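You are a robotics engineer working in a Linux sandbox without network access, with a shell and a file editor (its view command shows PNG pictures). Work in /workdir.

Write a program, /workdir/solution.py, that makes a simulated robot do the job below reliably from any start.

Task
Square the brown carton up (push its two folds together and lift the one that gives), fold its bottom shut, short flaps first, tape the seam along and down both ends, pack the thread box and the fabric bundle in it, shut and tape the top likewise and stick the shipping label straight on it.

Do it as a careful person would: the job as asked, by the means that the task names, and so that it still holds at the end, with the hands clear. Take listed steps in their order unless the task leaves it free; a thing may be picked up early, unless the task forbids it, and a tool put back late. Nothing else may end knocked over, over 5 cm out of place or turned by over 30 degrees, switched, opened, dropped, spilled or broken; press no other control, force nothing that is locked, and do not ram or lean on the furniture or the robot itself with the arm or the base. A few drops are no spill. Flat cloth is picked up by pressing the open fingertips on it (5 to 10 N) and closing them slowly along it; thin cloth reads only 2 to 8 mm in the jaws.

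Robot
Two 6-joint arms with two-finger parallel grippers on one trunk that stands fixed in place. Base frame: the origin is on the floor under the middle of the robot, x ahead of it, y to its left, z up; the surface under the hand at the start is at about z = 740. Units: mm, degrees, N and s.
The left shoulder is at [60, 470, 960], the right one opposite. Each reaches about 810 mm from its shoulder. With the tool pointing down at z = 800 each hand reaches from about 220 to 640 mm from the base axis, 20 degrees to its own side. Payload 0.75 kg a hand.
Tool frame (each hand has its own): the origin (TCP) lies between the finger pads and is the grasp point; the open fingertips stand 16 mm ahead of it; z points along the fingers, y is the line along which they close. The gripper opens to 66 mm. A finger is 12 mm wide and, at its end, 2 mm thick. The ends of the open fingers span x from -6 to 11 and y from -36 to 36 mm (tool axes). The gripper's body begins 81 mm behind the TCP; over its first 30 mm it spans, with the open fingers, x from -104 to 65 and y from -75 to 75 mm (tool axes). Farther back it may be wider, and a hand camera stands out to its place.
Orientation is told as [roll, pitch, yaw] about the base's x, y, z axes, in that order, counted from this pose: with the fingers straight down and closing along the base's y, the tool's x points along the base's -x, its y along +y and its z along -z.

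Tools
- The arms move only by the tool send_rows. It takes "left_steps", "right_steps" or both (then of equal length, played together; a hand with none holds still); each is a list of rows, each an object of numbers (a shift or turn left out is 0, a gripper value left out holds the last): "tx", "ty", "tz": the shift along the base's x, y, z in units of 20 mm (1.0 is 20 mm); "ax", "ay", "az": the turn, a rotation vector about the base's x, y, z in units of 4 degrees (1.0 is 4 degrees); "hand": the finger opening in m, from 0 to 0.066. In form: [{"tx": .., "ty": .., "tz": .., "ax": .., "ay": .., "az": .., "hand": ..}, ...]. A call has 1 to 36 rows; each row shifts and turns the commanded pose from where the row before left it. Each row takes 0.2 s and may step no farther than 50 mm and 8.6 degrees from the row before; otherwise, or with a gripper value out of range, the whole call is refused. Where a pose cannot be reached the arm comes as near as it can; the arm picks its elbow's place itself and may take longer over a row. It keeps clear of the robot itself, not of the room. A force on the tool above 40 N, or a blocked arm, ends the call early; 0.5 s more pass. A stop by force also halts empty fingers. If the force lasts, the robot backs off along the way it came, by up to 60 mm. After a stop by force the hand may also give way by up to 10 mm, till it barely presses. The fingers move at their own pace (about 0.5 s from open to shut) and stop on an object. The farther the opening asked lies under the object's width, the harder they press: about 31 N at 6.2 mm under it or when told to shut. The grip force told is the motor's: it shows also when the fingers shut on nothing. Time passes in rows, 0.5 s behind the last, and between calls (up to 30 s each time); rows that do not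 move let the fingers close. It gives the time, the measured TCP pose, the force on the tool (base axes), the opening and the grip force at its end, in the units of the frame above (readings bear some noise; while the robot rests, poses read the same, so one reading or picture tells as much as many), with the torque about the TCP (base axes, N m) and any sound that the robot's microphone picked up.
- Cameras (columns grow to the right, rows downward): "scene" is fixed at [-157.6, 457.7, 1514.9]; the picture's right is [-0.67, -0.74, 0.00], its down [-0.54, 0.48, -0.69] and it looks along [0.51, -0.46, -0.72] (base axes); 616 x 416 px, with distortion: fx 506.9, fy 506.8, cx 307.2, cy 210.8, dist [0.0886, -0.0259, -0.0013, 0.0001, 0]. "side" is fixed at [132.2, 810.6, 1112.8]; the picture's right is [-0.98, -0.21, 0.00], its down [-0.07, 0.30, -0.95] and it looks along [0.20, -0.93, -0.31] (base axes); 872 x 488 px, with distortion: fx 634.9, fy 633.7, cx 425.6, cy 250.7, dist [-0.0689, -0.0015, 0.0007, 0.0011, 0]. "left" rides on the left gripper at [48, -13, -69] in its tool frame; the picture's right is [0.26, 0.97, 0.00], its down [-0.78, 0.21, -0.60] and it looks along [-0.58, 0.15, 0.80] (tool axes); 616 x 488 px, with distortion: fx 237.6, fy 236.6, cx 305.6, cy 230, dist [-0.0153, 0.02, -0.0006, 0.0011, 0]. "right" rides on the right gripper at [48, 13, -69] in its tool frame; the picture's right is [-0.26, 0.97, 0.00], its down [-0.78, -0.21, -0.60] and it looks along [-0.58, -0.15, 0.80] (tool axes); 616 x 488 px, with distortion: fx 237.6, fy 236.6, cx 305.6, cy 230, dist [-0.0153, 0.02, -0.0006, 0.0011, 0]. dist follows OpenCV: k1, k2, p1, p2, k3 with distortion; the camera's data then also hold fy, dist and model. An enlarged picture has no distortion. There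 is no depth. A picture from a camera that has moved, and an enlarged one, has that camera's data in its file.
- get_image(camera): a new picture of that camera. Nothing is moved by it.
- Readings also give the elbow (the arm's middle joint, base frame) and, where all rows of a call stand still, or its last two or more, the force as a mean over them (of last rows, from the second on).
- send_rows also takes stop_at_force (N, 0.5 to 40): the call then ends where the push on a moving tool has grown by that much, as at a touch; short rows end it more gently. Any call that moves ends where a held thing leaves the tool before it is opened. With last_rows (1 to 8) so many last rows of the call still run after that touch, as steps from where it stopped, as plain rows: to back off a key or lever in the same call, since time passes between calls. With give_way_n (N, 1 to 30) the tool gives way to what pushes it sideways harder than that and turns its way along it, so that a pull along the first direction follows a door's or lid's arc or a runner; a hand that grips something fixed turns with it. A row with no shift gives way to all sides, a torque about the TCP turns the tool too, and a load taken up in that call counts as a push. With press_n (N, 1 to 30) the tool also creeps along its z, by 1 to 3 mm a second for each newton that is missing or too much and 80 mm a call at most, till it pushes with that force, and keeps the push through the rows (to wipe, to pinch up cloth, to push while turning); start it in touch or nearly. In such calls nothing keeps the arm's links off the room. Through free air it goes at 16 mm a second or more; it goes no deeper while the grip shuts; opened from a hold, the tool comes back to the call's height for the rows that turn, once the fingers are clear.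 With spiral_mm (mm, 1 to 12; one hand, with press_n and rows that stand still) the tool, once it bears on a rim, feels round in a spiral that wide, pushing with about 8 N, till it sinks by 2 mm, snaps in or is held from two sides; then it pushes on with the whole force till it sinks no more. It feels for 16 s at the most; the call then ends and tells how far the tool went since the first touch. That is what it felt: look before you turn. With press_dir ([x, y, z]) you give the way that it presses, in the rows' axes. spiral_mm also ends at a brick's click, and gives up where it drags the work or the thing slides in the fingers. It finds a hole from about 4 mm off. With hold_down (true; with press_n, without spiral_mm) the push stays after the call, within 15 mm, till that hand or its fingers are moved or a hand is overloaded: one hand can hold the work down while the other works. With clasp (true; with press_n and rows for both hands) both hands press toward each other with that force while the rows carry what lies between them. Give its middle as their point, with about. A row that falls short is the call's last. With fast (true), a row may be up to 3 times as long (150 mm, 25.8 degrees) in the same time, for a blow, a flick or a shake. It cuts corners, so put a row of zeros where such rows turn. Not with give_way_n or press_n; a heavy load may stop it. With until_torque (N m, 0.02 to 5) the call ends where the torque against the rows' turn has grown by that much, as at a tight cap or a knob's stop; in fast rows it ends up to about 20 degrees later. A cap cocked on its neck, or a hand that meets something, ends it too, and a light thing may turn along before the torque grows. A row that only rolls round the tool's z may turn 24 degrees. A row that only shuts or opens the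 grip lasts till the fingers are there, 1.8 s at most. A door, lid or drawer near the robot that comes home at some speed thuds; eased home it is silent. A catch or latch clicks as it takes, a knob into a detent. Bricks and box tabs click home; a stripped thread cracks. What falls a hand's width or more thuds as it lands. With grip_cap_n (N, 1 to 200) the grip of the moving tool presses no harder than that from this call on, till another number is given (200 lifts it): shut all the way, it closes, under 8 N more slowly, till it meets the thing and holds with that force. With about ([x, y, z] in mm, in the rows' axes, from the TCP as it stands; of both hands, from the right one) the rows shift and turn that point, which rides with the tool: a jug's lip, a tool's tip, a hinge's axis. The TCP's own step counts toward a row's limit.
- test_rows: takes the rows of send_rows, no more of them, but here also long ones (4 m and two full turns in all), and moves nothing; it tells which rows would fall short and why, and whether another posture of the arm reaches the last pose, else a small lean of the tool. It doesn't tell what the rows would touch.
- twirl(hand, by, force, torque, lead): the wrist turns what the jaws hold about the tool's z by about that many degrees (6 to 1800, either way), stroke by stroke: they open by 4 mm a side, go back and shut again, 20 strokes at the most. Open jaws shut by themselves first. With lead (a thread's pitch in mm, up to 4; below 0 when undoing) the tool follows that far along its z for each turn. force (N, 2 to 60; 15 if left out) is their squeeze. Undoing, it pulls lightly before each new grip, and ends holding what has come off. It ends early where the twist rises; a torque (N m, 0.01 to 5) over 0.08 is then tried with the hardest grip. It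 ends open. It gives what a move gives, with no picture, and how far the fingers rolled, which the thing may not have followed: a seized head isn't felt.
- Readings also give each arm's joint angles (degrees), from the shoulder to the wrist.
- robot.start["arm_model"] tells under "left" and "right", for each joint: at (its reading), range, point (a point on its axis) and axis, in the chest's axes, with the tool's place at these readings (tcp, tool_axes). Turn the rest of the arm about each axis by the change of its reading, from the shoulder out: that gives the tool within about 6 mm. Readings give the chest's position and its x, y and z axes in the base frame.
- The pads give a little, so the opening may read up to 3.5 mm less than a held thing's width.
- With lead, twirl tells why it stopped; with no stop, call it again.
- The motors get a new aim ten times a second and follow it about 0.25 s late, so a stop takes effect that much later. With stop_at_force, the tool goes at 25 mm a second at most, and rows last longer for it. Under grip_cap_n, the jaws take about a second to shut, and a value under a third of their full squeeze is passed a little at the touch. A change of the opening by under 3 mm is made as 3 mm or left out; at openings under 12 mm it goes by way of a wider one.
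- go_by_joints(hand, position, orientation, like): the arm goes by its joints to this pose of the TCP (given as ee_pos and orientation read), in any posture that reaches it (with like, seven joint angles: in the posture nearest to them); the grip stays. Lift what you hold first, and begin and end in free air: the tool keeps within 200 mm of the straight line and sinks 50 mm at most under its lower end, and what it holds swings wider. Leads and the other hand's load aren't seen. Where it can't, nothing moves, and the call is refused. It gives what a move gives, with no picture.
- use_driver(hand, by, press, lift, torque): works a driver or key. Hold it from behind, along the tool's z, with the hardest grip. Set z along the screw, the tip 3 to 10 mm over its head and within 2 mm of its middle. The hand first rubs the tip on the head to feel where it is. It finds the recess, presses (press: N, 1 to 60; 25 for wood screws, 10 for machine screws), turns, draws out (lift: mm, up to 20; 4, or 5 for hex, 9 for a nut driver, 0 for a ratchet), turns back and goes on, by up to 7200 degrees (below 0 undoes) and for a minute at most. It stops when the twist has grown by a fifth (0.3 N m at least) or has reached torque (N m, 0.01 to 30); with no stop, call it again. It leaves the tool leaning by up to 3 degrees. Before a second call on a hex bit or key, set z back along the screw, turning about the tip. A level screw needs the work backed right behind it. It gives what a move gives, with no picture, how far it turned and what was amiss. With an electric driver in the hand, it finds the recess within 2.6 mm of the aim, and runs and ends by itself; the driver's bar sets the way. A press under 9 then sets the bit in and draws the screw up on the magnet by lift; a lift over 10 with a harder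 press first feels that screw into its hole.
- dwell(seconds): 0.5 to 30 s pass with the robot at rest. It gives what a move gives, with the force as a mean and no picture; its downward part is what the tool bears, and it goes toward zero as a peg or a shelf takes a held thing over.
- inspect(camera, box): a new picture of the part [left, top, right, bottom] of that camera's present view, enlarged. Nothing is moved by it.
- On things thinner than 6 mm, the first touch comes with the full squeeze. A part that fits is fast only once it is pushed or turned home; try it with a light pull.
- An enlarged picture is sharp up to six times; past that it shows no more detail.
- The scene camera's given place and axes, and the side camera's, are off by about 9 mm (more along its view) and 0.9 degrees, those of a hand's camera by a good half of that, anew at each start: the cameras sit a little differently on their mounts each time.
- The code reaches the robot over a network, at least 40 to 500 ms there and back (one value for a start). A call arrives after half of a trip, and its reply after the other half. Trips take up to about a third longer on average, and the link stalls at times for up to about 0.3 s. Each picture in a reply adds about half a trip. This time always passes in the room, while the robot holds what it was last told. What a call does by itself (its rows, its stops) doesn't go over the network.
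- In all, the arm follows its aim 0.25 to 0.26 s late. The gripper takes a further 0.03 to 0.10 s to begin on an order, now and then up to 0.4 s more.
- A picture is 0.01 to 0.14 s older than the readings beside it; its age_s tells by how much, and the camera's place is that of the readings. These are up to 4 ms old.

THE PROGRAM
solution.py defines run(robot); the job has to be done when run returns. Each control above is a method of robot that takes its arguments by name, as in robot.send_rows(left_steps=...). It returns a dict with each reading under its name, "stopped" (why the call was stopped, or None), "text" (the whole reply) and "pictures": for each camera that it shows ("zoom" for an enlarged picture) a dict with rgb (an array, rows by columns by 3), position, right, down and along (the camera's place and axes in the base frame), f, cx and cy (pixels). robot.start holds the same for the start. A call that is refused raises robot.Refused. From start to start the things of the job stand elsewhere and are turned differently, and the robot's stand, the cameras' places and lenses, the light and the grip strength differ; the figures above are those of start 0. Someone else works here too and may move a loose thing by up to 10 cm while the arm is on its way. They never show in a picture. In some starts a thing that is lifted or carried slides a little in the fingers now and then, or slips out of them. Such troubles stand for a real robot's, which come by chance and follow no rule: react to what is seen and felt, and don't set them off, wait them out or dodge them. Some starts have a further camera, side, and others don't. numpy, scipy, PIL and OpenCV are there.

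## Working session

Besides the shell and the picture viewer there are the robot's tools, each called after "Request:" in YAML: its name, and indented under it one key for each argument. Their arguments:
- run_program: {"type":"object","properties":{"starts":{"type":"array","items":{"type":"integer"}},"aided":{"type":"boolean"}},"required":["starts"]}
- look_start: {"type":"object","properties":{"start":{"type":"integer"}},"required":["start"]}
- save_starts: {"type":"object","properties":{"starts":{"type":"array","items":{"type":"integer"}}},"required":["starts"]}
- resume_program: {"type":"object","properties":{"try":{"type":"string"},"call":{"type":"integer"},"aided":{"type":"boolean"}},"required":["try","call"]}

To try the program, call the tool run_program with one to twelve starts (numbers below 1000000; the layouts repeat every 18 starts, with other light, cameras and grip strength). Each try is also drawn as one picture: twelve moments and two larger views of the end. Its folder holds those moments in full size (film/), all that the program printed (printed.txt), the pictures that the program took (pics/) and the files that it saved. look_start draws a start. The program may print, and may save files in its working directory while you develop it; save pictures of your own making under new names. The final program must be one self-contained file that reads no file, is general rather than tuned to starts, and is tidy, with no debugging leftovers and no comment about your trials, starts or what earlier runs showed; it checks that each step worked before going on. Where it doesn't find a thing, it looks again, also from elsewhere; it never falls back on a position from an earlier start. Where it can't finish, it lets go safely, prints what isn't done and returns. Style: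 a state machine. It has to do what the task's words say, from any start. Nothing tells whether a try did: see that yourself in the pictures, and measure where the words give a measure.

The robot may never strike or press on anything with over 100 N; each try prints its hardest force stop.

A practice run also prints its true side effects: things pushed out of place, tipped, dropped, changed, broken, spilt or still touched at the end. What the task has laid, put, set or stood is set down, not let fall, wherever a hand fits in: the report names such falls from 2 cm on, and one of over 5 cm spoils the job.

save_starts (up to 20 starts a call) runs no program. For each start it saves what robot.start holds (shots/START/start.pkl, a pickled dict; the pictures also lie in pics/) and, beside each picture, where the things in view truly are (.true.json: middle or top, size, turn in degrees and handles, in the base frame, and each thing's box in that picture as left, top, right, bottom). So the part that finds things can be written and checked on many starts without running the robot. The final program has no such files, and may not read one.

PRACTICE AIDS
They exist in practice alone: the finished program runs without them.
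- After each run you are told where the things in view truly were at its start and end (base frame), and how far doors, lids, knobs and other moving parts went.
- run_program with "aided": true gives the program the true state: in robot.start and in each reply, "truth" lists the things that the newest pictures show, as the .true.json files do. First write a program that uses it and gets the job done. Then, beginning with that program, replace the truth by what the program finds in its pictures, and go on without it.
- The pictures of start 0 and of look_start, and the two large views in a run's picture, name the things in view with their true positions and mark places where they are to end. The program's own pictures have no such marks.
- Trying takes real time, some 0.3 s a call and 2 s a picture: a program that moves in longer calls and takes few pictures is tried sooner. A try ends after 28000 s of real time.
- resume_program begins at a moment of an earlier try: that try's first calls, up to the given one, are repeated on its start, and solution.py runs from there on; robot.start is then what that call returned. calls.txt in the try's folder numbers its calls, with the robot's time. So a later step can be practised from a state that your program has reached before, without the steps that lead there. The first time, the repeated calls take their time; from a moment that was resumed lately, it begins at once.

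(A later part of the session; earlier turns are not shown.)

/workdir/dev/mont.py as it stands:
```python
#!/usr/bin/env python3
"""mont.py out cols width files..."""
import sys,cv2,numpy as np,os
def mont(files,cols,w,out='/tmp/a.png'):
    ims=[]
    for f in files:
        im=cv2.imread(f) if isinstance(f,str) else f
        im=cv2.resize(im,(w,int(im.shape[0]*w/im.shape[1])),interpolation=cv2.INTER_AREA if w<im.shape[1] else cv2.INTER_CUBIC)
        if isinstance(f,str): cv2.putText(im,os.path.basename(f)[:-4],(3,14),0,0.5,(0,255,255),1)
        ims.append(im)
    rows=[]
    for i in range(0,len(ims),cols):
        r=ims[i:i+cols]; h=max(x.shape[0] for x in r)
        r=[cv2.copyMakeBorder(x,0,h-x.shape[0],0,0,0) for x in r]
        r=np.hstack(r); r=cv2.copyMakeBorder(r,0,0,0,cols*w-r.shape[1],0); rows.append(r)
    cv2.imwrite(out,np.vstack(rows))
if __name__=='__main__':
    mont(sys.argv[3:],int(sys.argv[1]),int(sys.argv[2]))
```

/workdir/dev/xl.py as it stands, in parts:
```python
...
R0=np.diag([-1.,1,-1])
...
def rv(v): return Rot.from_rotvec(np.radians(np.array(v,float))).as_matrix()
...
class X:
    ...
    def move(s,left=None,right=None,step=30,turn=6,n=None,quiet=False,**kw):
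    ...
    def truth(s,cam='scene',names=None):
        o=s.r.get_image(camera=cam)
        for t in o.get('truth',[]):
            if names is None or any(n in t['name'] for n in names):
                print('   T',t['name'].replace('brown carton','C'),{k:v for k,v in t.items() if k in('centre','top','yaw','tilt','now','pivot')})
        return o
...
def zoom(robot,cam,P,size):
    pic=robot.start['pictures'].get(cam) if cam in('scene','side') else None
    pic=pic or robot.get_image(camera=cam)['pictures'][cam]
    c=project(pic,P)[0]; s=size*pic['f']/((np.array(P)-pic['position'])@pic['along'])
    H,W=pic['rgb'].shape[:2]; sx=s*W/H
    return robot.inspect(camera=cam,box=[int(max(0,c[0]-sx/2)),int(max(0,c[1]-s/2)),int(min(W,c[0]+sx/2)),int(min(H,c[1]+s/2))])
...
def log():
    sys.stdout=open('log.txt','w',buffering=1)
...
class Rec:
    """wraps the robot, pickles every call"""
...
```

View /tmp/a.png

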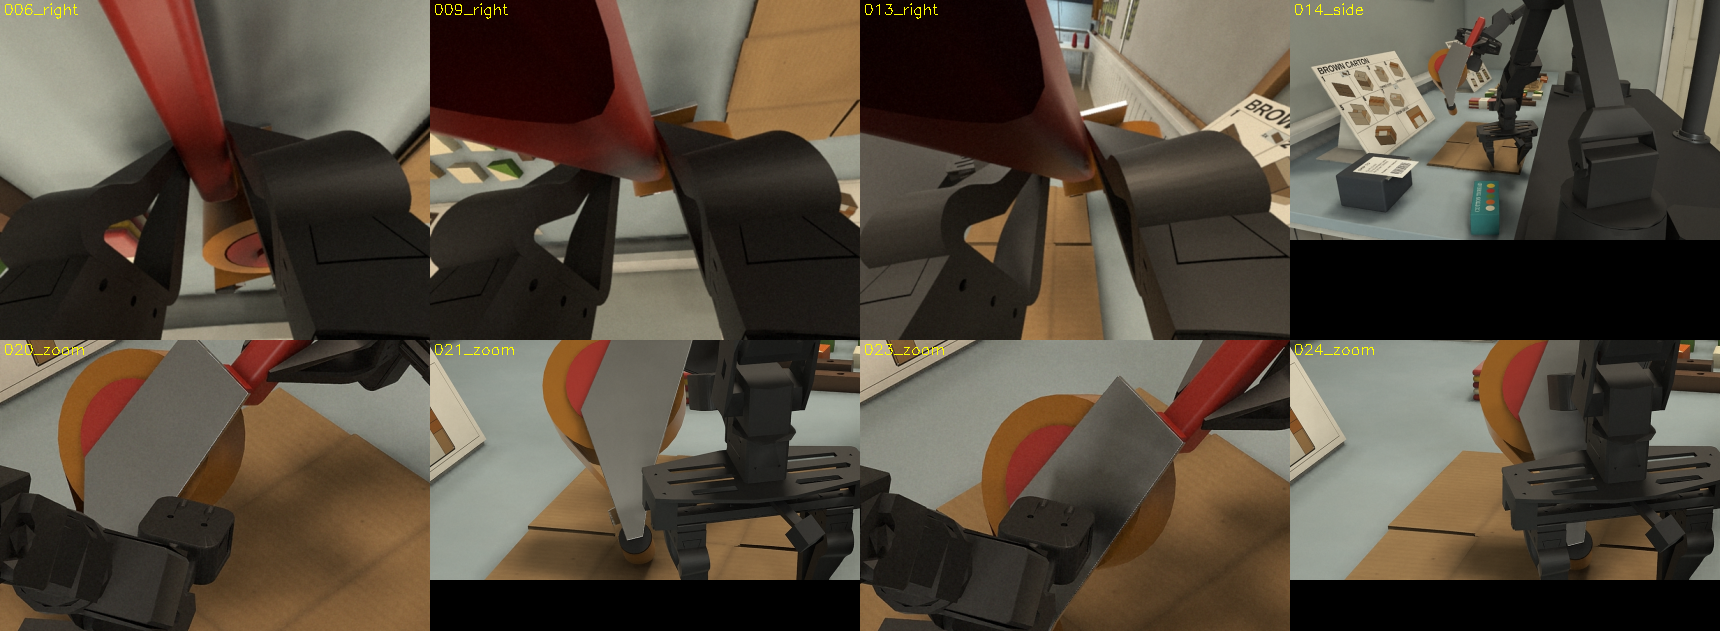

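```bash
cd /workdir
cat > solution.py <<'E'
import sys; sys.path.insert(0,'/workdir/dev')
from xl import *; from kin import *
import time
def gunframe(psi,yaw=0):
    return rv([0,0,yaw])@rv([0,psi,0])@np.array([[0,0,-1],[1,0,0],[0,-1,0.]]).T
ROLLER=np.array([141.5,-50.5,0])
def run(robot):
    log(); robot=Rec(robot); t0=time.time()
    x=X(robot); print(x.last['right_grasp_force'])
    Tg=rv([0,-45,0])@R0; pg=np.array([-57,-17,3.])
    def at(P,psi):
        G=gunframe(psi); return (np.array(P)+G@(pg-ROLLER),G@Tg)
    x.rel(right=([0,0,60],)); x.cmd['left'][0][2]-=12
    x.move(right=at([440,-130,850],-10),step=15,turn=5); print(x.last['right_joint angles'])
    x.truth('side',['gun'])
    x.move(right=at([440,-130,750],-10),step=8)
    zoom(robot,'side',[400,-130,780],120)
    x.move(right=at([380,-130,745],-10),step=8)
    zoom(robot,'side',[400,-130,780],120)
    x.move(right=at([320,-130,745],-10),step=8)
    zoom(robot,'side',[400,-130,780],120); zoom(robot,'scene',[400,-130,780],200)
    x.truth('side',['gun'])
    x.move(right=at([320,-130,800],-10),step=8)
    zoom(robot,'side',[370,-130,780],120); zoom(robot,'scene',[400,-130,780],200)
    print(time.time()-t0)
E
sed -n 5,9p runs/011_start0/calls.txt
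```

```text
5 7.0 s get_image
6 10.5 s send_rows
7 10.6 s get_image
8 10.7 s get_image
9 15.9 s send_rows
```

Request:
resume_program:
  try: "011_start0"
  call: 6
  aided: true

```text
start 0: the program ran to its end; ended at 29 s after 20 calls; force stops 0; side effects: mo carton left bottom is still touched; mo gun is still touched; picture: runs/012_start0/film.png
truly, at the start (base frame, mm): brown carton middle [345.0, 10.0, 742.0], turned -90.0 degrees; thread box middle [261.0, 295.0, 762.0], turned -78.0 degrees; brown carton inside top [300.0, 10.0, 818.0], turned -90.0 degrees; fabric bundle middle [465.0, -490.0, 759.0], turned 2.0 degrees; shipping label middle [485.0, 275.0, 815.0], turned -90.0 degrees; label feeder middle [511.0, 275.0, 777.0], turned -90.0 degrees; brown carton back wall middle [345.0, -140.0, 751.0], turned to 178.0 degrees (shut 90.0, open 0.0); brown carton back bottom flap middle [256.0, -140.0, 751.0], turned to 0.0 degrees (shut 90.0, open 0.0); brown carton back top flap middle [434.0, -140.0, 751.0], turned to 0.0 degrees (shut 90.0, open 0.0); brown carton left top flap middle [430.0, 40.0, 748.0], turned to 0.0 degrees (shut 90.0, open 0.0); brown carton front bottom flap middle [256.0, 10.0, 742.0], turned to 0.0 degrees (shut 90.0, open 0.0); brown carton left wall middle [345.0, 40.0, 748.0], turned to 2.0 degrees (shut 90.0, open 0.0); brown carton front top flap middle [434.0, 10.0, 742.0], turned to 0.0 degrees (shut 90.0, open 0.0); brown carton left bottom flap middle [260.0, 40.0, 748.0], turned to 0.0 degrees (shut 90.0, open 0.0); red tape gun middle [374.0, -366.0, 769.0], turned 10.0 degrees; leaflet middle [704.0, -65.0, 873.0], turned -90.0 degrees
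truly, at the end (base frame, mm): brown carton middle [345.0, 9.0, 742.0], turned -90.0 degrees; thread box middle [261.0, 295.0, 762.0], turned -78.0 degrees; fabric bundle middle [465.0, -490.0, 759.0], turned 2.0 degrees; shipping label middle [485.0, 275.0, 815.0], turned -90.0 degrees; brown carton left bottom flap middle [261.0, 39.0, 748.0], turned to 0.4 degrees (shut 90.0, open 0.0); brown carton front bottom flap middle [257.0, 9.0, 742.0], turned to -0.0 degrees (shut 90.0, open 0.0); red tape gun middle [346.0, -140.0, 937.0], turned -50.0 degrees; brown carton left wall middle [345.0, 39.0, 748.0], turned to 2.0 degrees (shut 90.0, open 0.0); brown carton left top flap middle [430.0, 39.0, 748.0], turned to 0.0 degrees (shut 90.0, open 0.0); brown carton front top flap middle [434.0, 8.0, 742.0], turned to 0.1 degrees (shut 90.0, open 0.0); brown carton back bottom flap middle [257.0, -141.0, 751.0], turned to 0.0 degrees (shut 90.0, open 0.0); brown carton back wall middle [345.0, -141.0, 751.0], turned to 178.0 degrees (shut 90.0, open 0.0); brown carton back top flap middle [434.0, -141.0, 751.0], turned to 0.4 degrees (shut 90.0, open 0.0); label feeder middle [511.0, 275.0, 777.0], turned -90.0 degrees; leaflet middle [704.0, -65.0, 873.0], turned -90.0 degrees
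truly, parts that move: brown carton back wall turns from 90 (shut) to 0 (open) degrees: 178 at the start, 178 to 178 on the way, 178 at the end; brown carton back bottom flap turns from 90 (shut) to 0 (open) degrees: 0 at the start, 0 to 0 on the way, 0 at the end; brown carton back top flap turns from 90 (shut) to 0 (open) degrees: 0 at the start, 0 to 0.6 on the way, 0.4 at the end; brown carton left top flap turns from 90 (shut) to 0 (open) degrees: 0 at the start, 0 to 0 on the way, 0 at the end; brown carton front bottom flap turns from 90 (shut) to 0 (open) degrees: 0 at the start, 0 to 0 on the way, -0 at the end; brown carton left wall turns from 90 (shut) to 0 (open) degrees: 2 at the start, 2 to 2 on the way, 2 at the end; brown carton front top flap turns from 90 (shut) to 0 (open) degrees: 0 at the start, 0 to 0.1 on the way, 0.1 at the end; brown carton left bottom flap turns from 90 (shut) to 0 (open) degrees: 0 at the start, 0 to 0.4 on the way, 0.4 at the end
```

```bash
cd /workdir/runs; cd $(ls -d 0* | tail -1); pwd; cat log.txt | cut -c1-170;  ../../dev/mont.py 3 560 $(ls pics/*zoom.png | tail -6)
```

```text
/workdir/runs/012_start0
31.0
#1 l [261 81 764] e[0 0 0] F[-1 2 15] g66 r [ 327 -392 1013] e[ 3 1 -1] F[ 1 1 -13] g22  
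#2 l [261 81 764] e[ 0 0 12] F[-1 4 14] g66 r [ 442 -135 1051] e[ 3 -2 0] F[-12 -8 -8] g22  
[29.6, 11.3, 0.0, 86.7, 37.0, 58.8, 103.2]
   T red tape gun {'centre': [467.0, -139.0, 997.0], 'yaw': -42.0, 'tilt': 83}
#4 l [262 81 764] e[ 0 0 12] F[-1 4 14] g66 r [ 444 -132 966] e[ 6 1 15] F[4 1 7] g22  
#7 l [262 81 764] e[ 0 0 12] F[-1 3 14] g66 r [ 391 -130 966] e[12 2 20] F[12 5 13] g22  
#10 l [262 81 764] e[ 0 0 12] F[-1 4 14] g66 r [ 330 -130 966] e[12 3 20] F[10 6 12] g22  
   T red tape gun {'centre': [357.0, -132.0, 913.0], 'yaw': -27.0, 'tilt': 85}
#16 l [262 81 764] e[ 0 0 12] F[-2 4 16] g66 r [ 322 -135 991] e[ 4 -2 -10] F[ 0 0 -12] g22  
52.819101333618164
```

View /tmp/a.png

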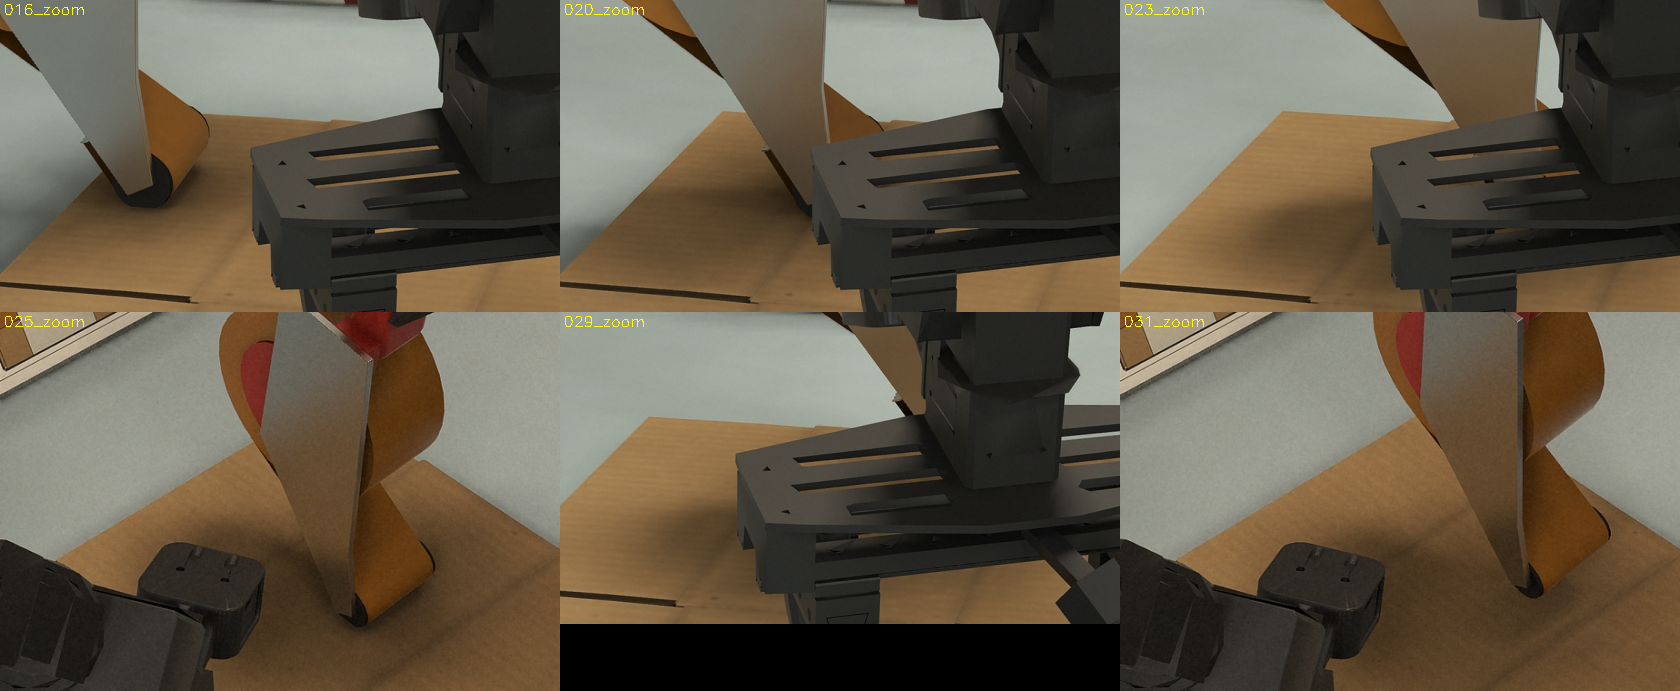

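```bash
cd /workdir; cat > solution.py <<'E'
import sys; sys.path.insert(0,'/workdir/dev')
from xl import *; from kin import *
import time
def gunframe(psi,yaw=0):
    return rv([0,0,yaw])@rv([0,psi,0])@np.array([[0,0,-1],[1,0,0],[0,-1,0.]]).T
ROLLER=np.array([141.5,-50.5,0])
def run(robot):
    log(); robot=Rec(robot); t0=time.time()
    x=X(robot); print(x.last['right_grasp_force'])
    Tg=rv([0,-39,0])@R0; pg=np.array([-57,-17,3.])
    def at(P,psi):
        G=gunframe(psi); return (np.array(P)+G@(pg-ROLLER),G@Tg)
    x.rel(left=([0,0,60],)); x.move(left=([235,100,820],rv([0,0,-90])@R0)); x.move(left=([235,100,752],))
    x.move(right=at([440,-150,800],-10),step=15,turn=5); print(x.last['right_joint angles'])
    x.truth('side',['gun'])
    x.move(right=at([440,-150,745],-10),step=8)
    zoom(robot,'side',[420,-150,780],120)
    x.truth('side',['gun'])
    x.rel(right=([0,0,0],),n=8,press_n=15,press_dir=[0,0,-1])
    x.rel(right=([-60,0,0],),n=12,press_n=15,press_dir=[0,0,-1])
    zoom(robot,'side',[400,-150,780],120)
    x.rel(right=([-50,0,0],),n=12,press_n=15,press_dir=[0,0,-1])
    zoom(robot,'side',[400,-150,780],120); zoom(robot,'scene',[400,-150,780],200)
    x.truth('side',['gun'])
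    x.rel(right=([0,0,70],),step=8)
    zoom(robot,'side',[370,-150,780],120); zoom(robot,'scene',[400,-150,780],200)
    print(time.time()-t0)
E
tail -1 runs/012_start0/calls.txt
```

```text
26 28.7 s inspect
```

Request:
resume_program:
  try: "012_start0"
  call: 26
  aided: true

```text
start 0: the program ran to its end; ended at 50 s after 24 calls; force stops 0; side effects: mo gun is still touched; picture: runs/013_start0/film.png
truly, at the start (base frame, mm): brown carton middle [345.0, 10.0, 742.0], turned -90.0 degrees; thread box middle [261.0, 295.0, 762.0], turned -78.0 degrees; brown carton inside top [300.0, 10.0, 818.0], turned -90.0 degrees; fabric bundle middle [465.0, -490.0, 759.0], turned 2.0 degrees; shipping label middle [485.0, 275.0, 815.0], turned -90.0 degrees; label feeder middle [511.0, 275.0, 777.0], turned -90.0 degrees; brown carton back wall middle [345.0, -140.0, 751.0], turned to 178.0 degrees (shut 90.0, open 0.0); brown carton back bottom flap middle [256.0, -140.0, 751.0], turned to 0.0 degrees (shut 90.0, open 0.0); brown carton back top flap middle [434.0, -140.0, 751.0], turned to 0.0 degrees (shut 90.0, open 0.0); brown carton left top flap middle [430.0, 40.0, 748.0], turned to 0.0 degrees (shut 90.0, open 0.0); brown carton front bottom flap middle [256.0, 10.0, 742.0], turned to 0.0 degrees (shut 90.0, open 0.0); brown carton left wall middle [345.0, 40.0, 748.0], turned to 2.0 degrees (shut 90.0, open 0.0); brown carton front top flap middle [434.0, 10.0, 742.0], turned to 0.0 degrees (shut 90.0, open 0.0); brown carton left bottom flap middle [260.0, 40.0, 748.0], turned to 0.0 degrees (shut 90.0, open 0.0); red tape gun middle [374.0, -366.0, 769.0], turned 10.0 degrees; leaflet middle [704.0, -65.0, 873.0],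 turned -90.0 degrees
truly, at the end (base frame, mm): brown carton middle [342.0, 13.0, 742.0], turned -90.0 degrees; thread box middle [261.0, 295.0, 762.0], turned -78.0 degrees; brown carton inside top [298.0, 13.0, 818.0], turned -90.0 degrees; fabric bundle middle [465.0, -490.0, 759.0], turned 2.0 degrees; shipping label middle [485.0, 275.0, 815.0], turned -90.0 degrees; red tape gun middle [347.0, -187.0, 868.0], turned -81.0 degrees; brown carton left bottom flap middle [257.0, 43.0, 748.0], turned to 0.4 degrees (shut 90.0, open 0.0); brown carton front bottom flap middle [253.0, 13.0, 742.0], turned to -0.0 degrees (shut 90.0, open 0.0); brown carton left wall middle [342.0, 43.0, 748.0], turned to 2.0 degrees (shut 90.0, open 0.0); brown carton back wall middle [343.0, -137.0, 751.0], turned to 178.0 degrees (shut 90.0, open 0.0); brown carton back bottom flap middle [254.0, -137.0, 751.0], turned to 0.0 degrees (shut 90.0, open 0.0); brown carton back top flap middle [432.0, -136.0, 751.0], turned to 0.4 degrees (shut 90.0, open 0.0); brown carton left top flap middle [427.0, 44.0, 748.0], turned to 0.0 degrees (shut 90.0, open 0.0); brown carton front top flap middle [431.0, 14.0, 742.0], turned to 0.0 degrees (shut 90.0, open 0.0); label feeder middle [511.0, 275.0, 777.0], turned -90.0 degrees; leaflet middle [704.0, -65.0, 873.0], turned -90.0 degrees
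truly, parts that move: brown carton back wall turns from 90 (shut) to 0 (open) degrees: 178 at the start, 178 to 178 on the way, 178 at the end; brown carton back bottom flap turns from 90 (shut) to 0 (open) degrees: 0 at the start, 0 to 0 on the way, 0 at the end; brown carton back top flap turns from 90 (shut) to 0 (open) degrees: 0 at the start, 0 to 0.6 on the way, 0.4 at the end; brown carton left top flap turns from 90 (shut) to 0 (open) degrees: 0 at the start, 0 to 0 on the way, 0 at the end; brown carton front bottom flap turns from 90 (shut) to 0 (open) degrees: 0 at the start, 0 to 0 on the way, -0 at the end; brown carton left wall turns from 90 (shut) to 0 (open) degrees: 2 at the start, 2 to 2 on the way, 2 at the end; brown carton front top flap turns from 90 (shut) to 0 (open) degrees: 0 at the start, 0 to 0 on the way, 0 at the end; brown carton left bottom flap turns from 90 (shut) to 0 (open) degrees: 0 at the start, 0 to 0.4 on the way, 0.4 at the end
```

```bash
cd /workdir/runs; cd $(ls -d 0* | tail -1); pwd; cat log.txt | cut -c1-170;  ../../dev/mont.py 3 560 $(ls pics/*zoom.png | tail -6)
```

```text
/workdir/runs/013_start0
31.0
#1 l [256 89 800] e[ -6 8 -24] F[ 0 1 -8] g66 r [ 323 -134 993] e[0 0 1] F[ 0 2 -11] g22  
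#2 l [232 106 807] e[ -3 6 -13] F[-3 7 -2] g66 r [ 323 -134 994] e[0 0 2] F[ 1 2 -11] g22  
#3 l [234 103 801] e[-2 3 49] F[-2 4 4] g66 r [ 323 -134 994] e[0 1 2] F[ 2 2 -11] g22  [('left hand out of reach, approached as far as the arm can', "row 1 (row 1: the a
#4 l [234 103 801] e[-1 3 49] F[-1 4 4] g66 r [ 436 -153 1013] e[-3 0 11] F[-13 -5 -6] g22  
[24.4, 9.4, 0.0, 102.7, 59.4, 50.8, 76.6]
   T red tape gun {'centre': [462.0, -165.0, 967.0], 'yaw': -54.0, 'tilt': 76}
#6 l [234 103 800] e[-1 3 48] F[-2 4 4] g66 r [ 439 -151 965] e[ 1 2 18] F[2 0 2] g22  
   T red tape gun {'centre': [466.0, -162.0, 919.0], 'yaw': -51.0, 'tilt': 77}
#10 l [234 102 800] e[-1 2 48] F[-1 3 4] g66 r [ 440 -150 941] e[ 2 3 -5] F[4 1 7] g22  
#11 l [234 102 800] e[-2 2 48] F[-2 2 3] g66 r [ 384 -150 886] e[ 6 3 -61] F[8 2 7] g22  
#14 l [233 102 800] e[-2 2 48] F[-1 3 4] g66 r [ 335 -149 859] e[ 6 4 -87] F[ 8 2 10] g24  
   T red tape gun {'centre': [357.0, -188.0, 839.0], 'yaw': -85.0, 'tilt': 29}
#20 l [233 102 800] e[-2 2 48] F[-1 2 3] g66 r [ 324 -155 902] e[ -5 -2 -114] F[ -1 -1 -13] g22  
39.876983880996704
```

View /tmp/a.png

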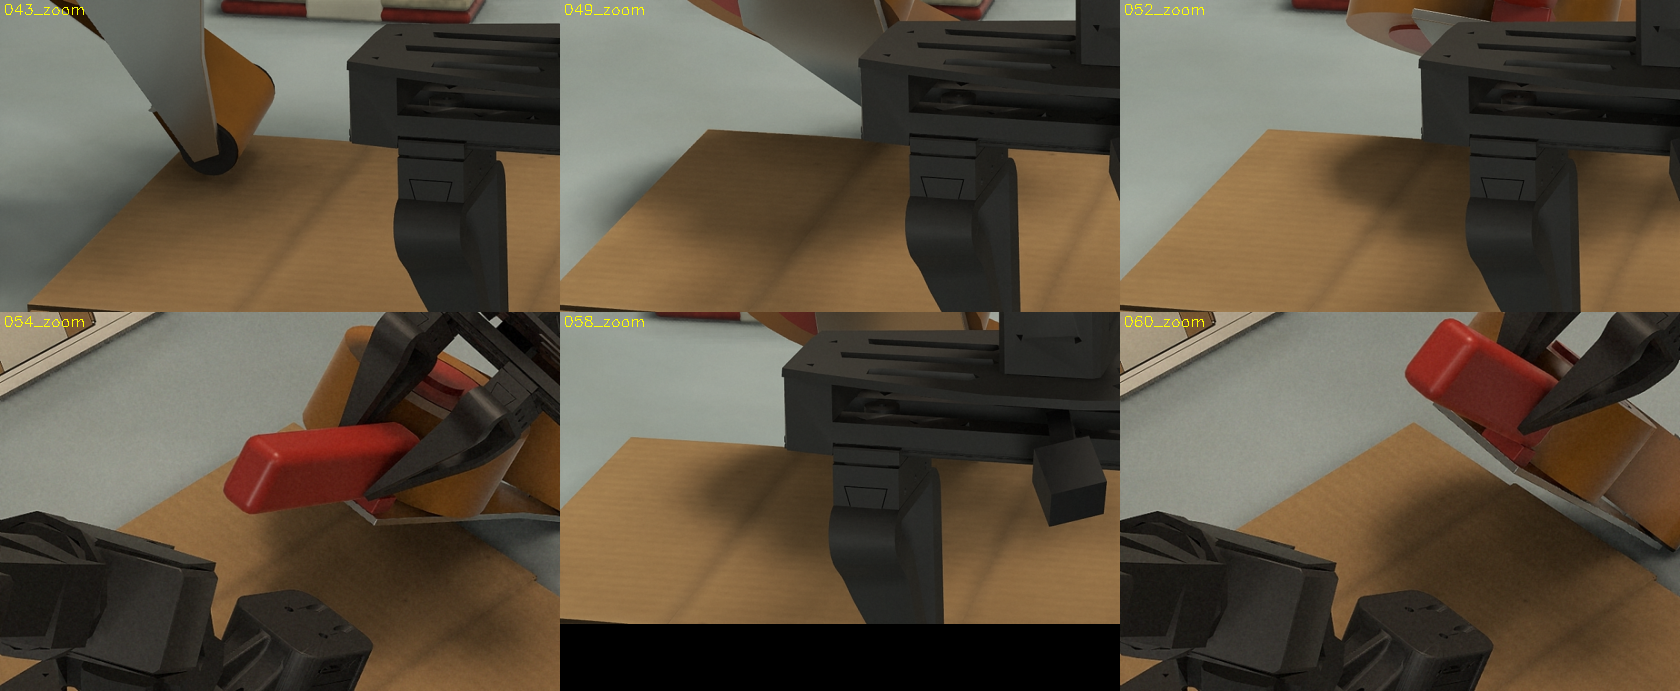

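```bash
cd /workdir; sed -i 's/rv(\[0,-39,0\])/rv([0,-52,0])/; s/^    x.rel(left=(\[0,0,60\],)).*$/    x.rel(left=([0,0,60],)); x.move(left=([260,200,1000],))/; s/press_n=15/press_n=10/g' solution.py
```

```text
(no output)
```

Request:
resume_program:
  try: "012_start0"
  call: 26
  aided: true

```text
start 0: the program ran to its end; ended at 50 s after 23 calls; force stops 0; side effects: mo gun is still touched; picture: runs/014_start0/film.png
truly, at the start (base frame, mm): brown carton middle [345.0, 10.0, 742.0], turned -90.0 degrees; thread box middle [261.0, 295.0, 762.0], turned -78.0 degrees; brown carton inside top [300.0, 10.0, 818.0], turned -90.0 degrees; fabric bundle middle [465.0, -490.0, 759.0], turned 2.0 degrees; shipping label middle [485.0, 275.0, 815.0], turned -90.0 degrees; label feeder middle [511.0, 275.0, 777.0], turned -90.0 degrees; brown carton back wall middle [345.0, -140.0, 751.0], turned to 178.0 degrees (shut 90.0, open 0.0); brown carton back bottom flap middle [256.0, -140.0, 751.0], turned to 0.0 degrees (shut 90.0, open 0.0); brown carton back top flap middle [434.0, -140.0, 751.0], turned to 0.0 degrees (shut 90.0, open 0.0); brown carton left top flap middle [430.0, 40.0, 748.0], turned to 0.0 degrees (shut 90.0, open 0.0); brown carton front bottom flap middle [256.0, 10.0, 742.0], turned to 0.0 degrees (shut 90.0, open 0.0); brown carton left wall middle [345.0, 40.0, 748.0], turned to 2.0 degrees (shut 90.0, open 0.0); brown carton front top flap middle [434.0, 10.0, 742.0], turned to 0.0 degrees (shut 90.0, open 0.0); brown carton left bottom flap middle [260.0, 40.0, 748.0], turned to 0.0 degrees (shut 90.0, open 0.0); red tape gun middle [374.0, -366.0, 769.0], turned 10.0 degrees; leaflet middle [704.0,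 -65.0, 873.0], turned -90.0 degrees
truly, at the end (base frame, mm): brown carton middle [342.0, 13.0, 742.0], turned -89.0 degrees; thread box middle [261.0, 295.0, 762.0], turned -78.0 degrees; brown carton inside top [298.0, 12.0, 818.0], turned -89.0 degrees; fabric bundle middle [465.0, -490.0, 759.0], turned 2.0 degrees; shipping label middle [485.0, 275.0, 815.0], turned -90.0 degrees; red tape gun middle [347.0, -189.0, 868.0], turned -81.0 degrees; brown carton back wall middle [344.0, -137.0, 751.0], turned to 178.0 degrees (shut 90.0, open 0.0); brown carton back bottom flap middle [255.0, -138.0, 751.0], turned to 0.0 degrees (shut 90.0, open 0.0); brown carton back top flap middle [432.0, -136.0, 751.0], turned to 0.4 degrees (shut 90.0, open 0.0); brown carton front bottom flap middle [253.0, 12.0, 742.0], turned to -0.0 degrees (shut 90.0, open 0.0); brown carton left wall middle [342.0, 43.0, 748.0], turned to 2.0 degrees (shut 90.0, open 0.0); brown carton front top flap middle [431.0, 14.0, 742.0], turned to 0.0 degrees (shut 90.0, open 0.0); brown carton left bottom flap middle [257.0, 42.0, 748.0], turned to 0.4 degrees (shut 90.0, open 0.0); brown carton left top flap middle [427.0, 44.0, 748.0], turned to 0.0 degrees (shut 90.0, open 0.0); label feeder middle [511.0, 275.0, 777.0], turned -90.0 degrees; leaflet middle [704.0, -65.0, 873.0], turned -90.0 degrees
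truly, parts that move: brown carton back wall turns from 90 (shut) to 0 (open) degrees: 178 at the start, 178 to 178 on the way, 178 at the end; brown carton back bottom flap turns from 90 (shut) to 0 (open) degrees: 0 at the start, 0 to 0 on the way, 0 at the end; brown carton back top flap turns from 90 (shut) to 0 (open) degrees: 0 at the start, 0 to 0.5 on the way, 0.4 at the end; brown carton left top flap turns from 90 (shut) to 0 (open) degrees: 0 at the start, 0 to 0 on the way, 0 at the end; brown carton front bottom flap turns from 90 (shut) to 0 (open) degrees: 0 at the start, 0 to 0 on the way, -0 at the end; brown carton left wall turns from 90 (shut) to 0 (open) degrees: 2 at the start, 2 to 2 on the way, 2 at the end; brown carton front top flap turns from 90 (shut) to 0 (open) degrees: 0 at the start, 0 to 0 on the way, 0 at the end; brown carton left bottom flap turns from 90 (shut) to 0 (open) degrees: 0 at the start, 0 to 0.4 on the way, 0.4 at the end
```

```bash
cd /workdir/runs; cd $(ls -d 0* | tail -1); pwd; cat log.txt | cut -c1-170;  ../../dev/mont.py 3 560 $(ls pics/*zoom.png | tail -6)
```

```text
/workdir/runs/014_start0
31.0
#1 l [256 89 800] e[ -6 8 -24] F[ 0 1 -8] g66 r [ 323 -134 993] e[0 0 1] F[ 0 2 -11] g22  
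#2 l [258 201 981] e[ -2 1 -19] F[ 0 -1 -6] g66 r [ 323 -134 994] e[0 1 2] F[ 1 2 -11] g22  
#3 l [258 201 983] e[ -2 1 -17] F[ 1 -2 -6] g66 r [ 436 -151 1013] e[-3 2 12] F[-13 -7 -6] g22  
[28.9, 9.3, 0.0, 96.6, 38.6, 51.1, 96.5]
   T red tape gun {'centre': [461.0, -174.0, 970.0], 'yaw': -71.0, 'tilt': 64}
#5 l [258 201 984] e[ -2 1 -16] F[ 1 -3 -5] g66 r [ 438 -151 965] e[ 0 2 18] F[3 2 2] g22  
   T red tape gun {'centre': [464.0, -173.0, 922.0], 'yaw': -69.0, 'tilt': 64}
#9 l [258 201 984] e[ -2 1 -16] F[ 2 -5 -4] g66 r [ 440 -150 940] e[ 1 3 -6] F[3 1 8] g22  
#10 l [258 200 985] e[ -2 0 -15] F[ 3 -3 -4] g66 r [ 380 -152 886] e[ 2 0 -60] F[11 7 -3] g22  
#13 l [258 200 985] e[ -2 0 -15] F[ 3 -3 -3] g66 r [ 334 -150 852] e[ 6 3 -95] F[8 2 7] g22  
   T red tape gun {'centre': [356.0, -187.0, 839.0], 'yaw': -82.0, 'tilt': 29}
#19 l [258 200 986] e[ -2 0 -14] F[ 2 -3 -2] g66 r [ 324 -156 898] e[ -4 -3 -119] F[ -1 0 -13] g22  
48.95186924934387
```

View /tmp/a.png

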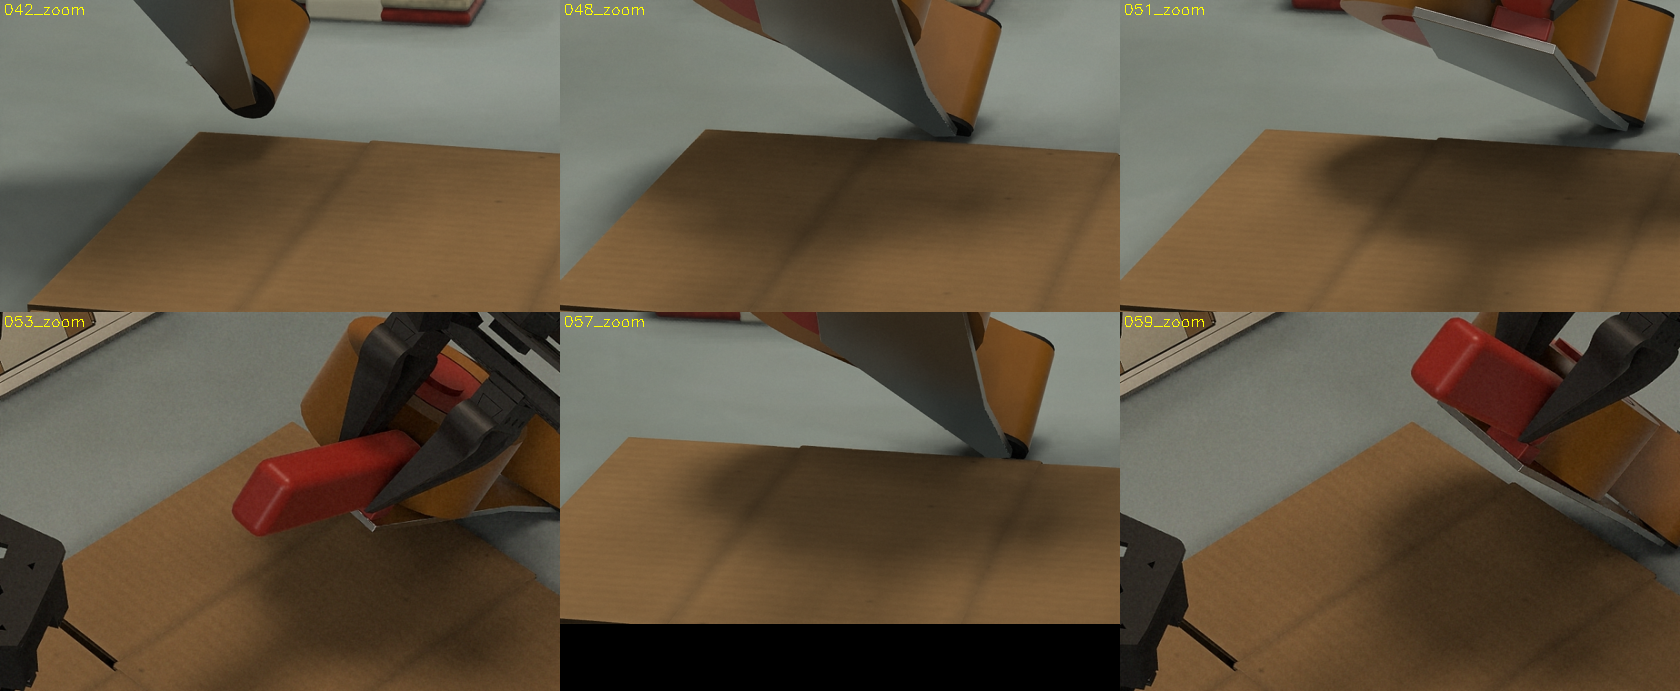

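```bash
cd /workdir; sed -i 's/rv(\[0,-52,0\])/rv([0,-35,0])/; s/^    x.rel(left=(\[0,0,60\],)).*$/    x.rel(left=([0,0,60],),right=([0,0,60],)); x.move(left=([260,200,1000],))/; s/at(\[440,-150,800\]/at([440,-150,850]/' solution.py
```

```text
(no output)
```

Request:
resume_program:
  try: "011_start0"
  call: 6
  aided: true

```text
start 0: the program ran to its end; ended at 36 s after 23 calls; force stops 0; side effects: mo gun is still touched; picture: runs/015_start0/film.png
truly, at the start (base frame, mm): brown carton middle [345.0, 10.0, 742.0], turned -90.0 degrees; thread box middle [261.0, 295.0, 762.0], turned -78.0 degrees; brown carton inside top [300.0, 10.0, 818.0], turned -90.0 degrees; fabric bundle middle [465.0, -490.0, 759.0], turned 2.0 degrees; shipping label middle [485.0, 275.0, 815.0], turned -90.0 degrees; label feeder middle [511.0, 275.0, 777.0], turned -90.0 degrees; brown carton back wall middle [345.0, -140.0, 751.0], turned to 178.0 degrees (shut 90.0, open 0.0); brown carton back bottom flap middle [256.0, -140.0, 751.0], turned to 0.0 degrees (shut 90.0, open 0.0); brown carton back top flap middle [434.0, -140.0, 751.0], turned to 0.0 degrees (shut 90.0, open 0.0); brown carton left top flap middle [430.0, 40.0, 748.0], turned to 0.0 degrees (shut 90.0, open 0.0); brown carton front bottom flap middle [256.0, 10.0, 742.0], turned to 0.0 degrees (shut 90.0, open 0.0); brown carton left wall middle [345.0, 40.0, 748.0], turned to 2.0 degrees (shut 90.0, open 0.0); brown carton front top flap middle [434.0, 10.0, 742.0], turned to 0.0 degrees (shut 90.0, open 0.0); brown carton left bottom flap middle [260.0, 40.0, 748.0], turned to 0.0 degrees (shut 90.0, open 0.0); red tape gun middle [374.0, -366.0, 769.0], turned 10.0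 degrees; leaflet middle [704.0, -65.0, 873.0], turned -90.0 degrees
truly, at the end (base frame, mm): brown carton middle [343.0, 12.0, 742.0], turned -90.0 degrees; thread box middle [261.0, 295.0, 762.0], turned -78.0 degrees; brown carton inside top [299.0, 12.0, 819.0], turned -90.0 degrees; fabric bundle middle [465.0, -490.0, 759.0], turned 2.0 degrees; shipping label middle [485.0, 275.0, 815.0], turned -90.0 degrees; red tape gun middle [354.0, -155.0, 949.0], turned -10.0 degrees; brown carton back wall middle [343.0, -138.0, 751.0], turned to 178.0 degrees (shut 90.0, open 0.0); brown carton back bottom flap middle [254.0, -138.0, 751.0], turned to 0.0 degrees (shut 90.0, open 0.0); brown carton back top flap middle [432.0, -138.0, 751.0], turned to 0.3 degrees (shut 90.0, open 0.0); brown carton left bottom flap middle [259.0, 42.0, 748.0], turned to 0.4 degrees (shut 90.0, open 0.0); brown carton left wall middle [344.0, 42.0, 748.0], turned to 2.0 degrees (shut 90.0, open 0.0); brown carton front bottom flap middle [255.0, 12.0, 742.0], turned to -0.0 degrees (shut 90.0, open 0.0); brown carton front top flap middle [432.0, 12.0, 742.0], turned to 0.0 degrees (shut 90.0, open 0.0); brown carton left top flap middle [428.0, 42.0, 748.0], turned to 0.0 degrees (shut 90.0, open 0.0); label feeder middle [511.0, 275.0, 777.0], turned -90.0 degrees; leaflet middle [704.0, -65.0, 873.0], turned -90.0 degrees
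truly, parts that move: brown carton back wall turns from 90 (shut) to 0 (open) degrees: 178 at the start, 178 to 178 on the way, 178 at the end; brown carton back bottom flap turns from 90 (shut) to 0 (open) degrees: 0 at the start, 0 to 0 on the way, 0 at the end; brown carton back top flap turns from 90 (shut) to 0 (open) degrees: 0 at the start, 0 to 0.5 on the way, 0.3 at the end; brown carton left top flap turns from 90 (shut) to 0 (open) degrees: 0 at the start, 0 to 0 on the way, 0 at the end; brown carton front bottom flap turns from 90 (shut) to 0 (open) degrees: 0 at the start, 0 to 0 on the way, -0 at the end; brown carton left wall turns from 90 (shut) to 0 (open) degrees: 2 at the start, 2 to 2 on the way, 2 at the end; brown carton front top flap turns from 90 (shut) to 0 (open) degrees: 0 at the start, 0 to 0 on the way, 0 at the end; brown carton left bottom flap turns from 90 (shut) to 0 (open) degrees: 0 at the start, 0 to 0.4 on the way, 0.4 at the end
```

```bash
cd /workdir/runs; cd $(ls -d 0* | tail -1); pwd; cat log.txt | cut -c1-170;  ../../dev/mont.py 3 560 $(ls pics/*zoom.png | tail -6)
```

```text
/workdir/runs/015_start0
31.0
#1 l [256 89 799] e[ -5 8 -24] F[ 0 1 -8] g66 r [ 326 -392 1012] e[ 3 1 -1] F[ 1 0 -12] g22  
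#2 l [257 200 981] e[ -3 0 -19] F[ 0 -2 -7] g66 r [ 327 -392 1014] e[3 1 0] F[ 1 1 -11] g22  
#3 l [258 201 983] e[ -2 1 -17] F[ 2 -4 -5] g66 r [ 442 -155 1055] e[ 4 -2 3] F[-5 -5 -2] g22  
[23.8, 8.8, 0.0, 94.4, 52.7, 57.9, 87.0]
   T red tape gun {'centre': [467.0, -153.0, 1002.0], 'yaw': 9.0, 'tilt': 91}
#5 l [258 200 984] e[ -2 0 -16] F[ 4 -5 -4] g66 r [ 444 -153 961] e[ 5 0 15] F[3 0 7] g22  
   T red tape gun {'centre': [469.0, -151.0, 910.0], 'yaw': 14.0, 'tilt': 92}
#9 l [258 200 985] e[ -2 0 -15] F[ 4 -5 -3] g66 r [ 445 -152 961] e[ 6 1 15] F[ 3 0 11] g22  
#10 l [258 200 985] e[ -2 0 -15] F[ 4 -4 -4] g66 r [ 390 -152 961] e[11 2 14] F[11 4 11] g22  
#13 l [258 200 986] e[ -2 0 -14] F[ 3 -3 -3] g66 r [ 339 -151 961] e[11 2 15] F[11 3 11] g22  
   T red tape gun {'centre': [365.0, -149.0, 911.0], 'yaw': 11.0, 'tilt': 92}
#19 l [258 200 986] e[ -2 0 -14] F[ 3 -2 -1] g66 r [ 331 -154 1001] e[ 2 -2 -15] F[ -1 1 -14] g22  
71.54160475730896
```

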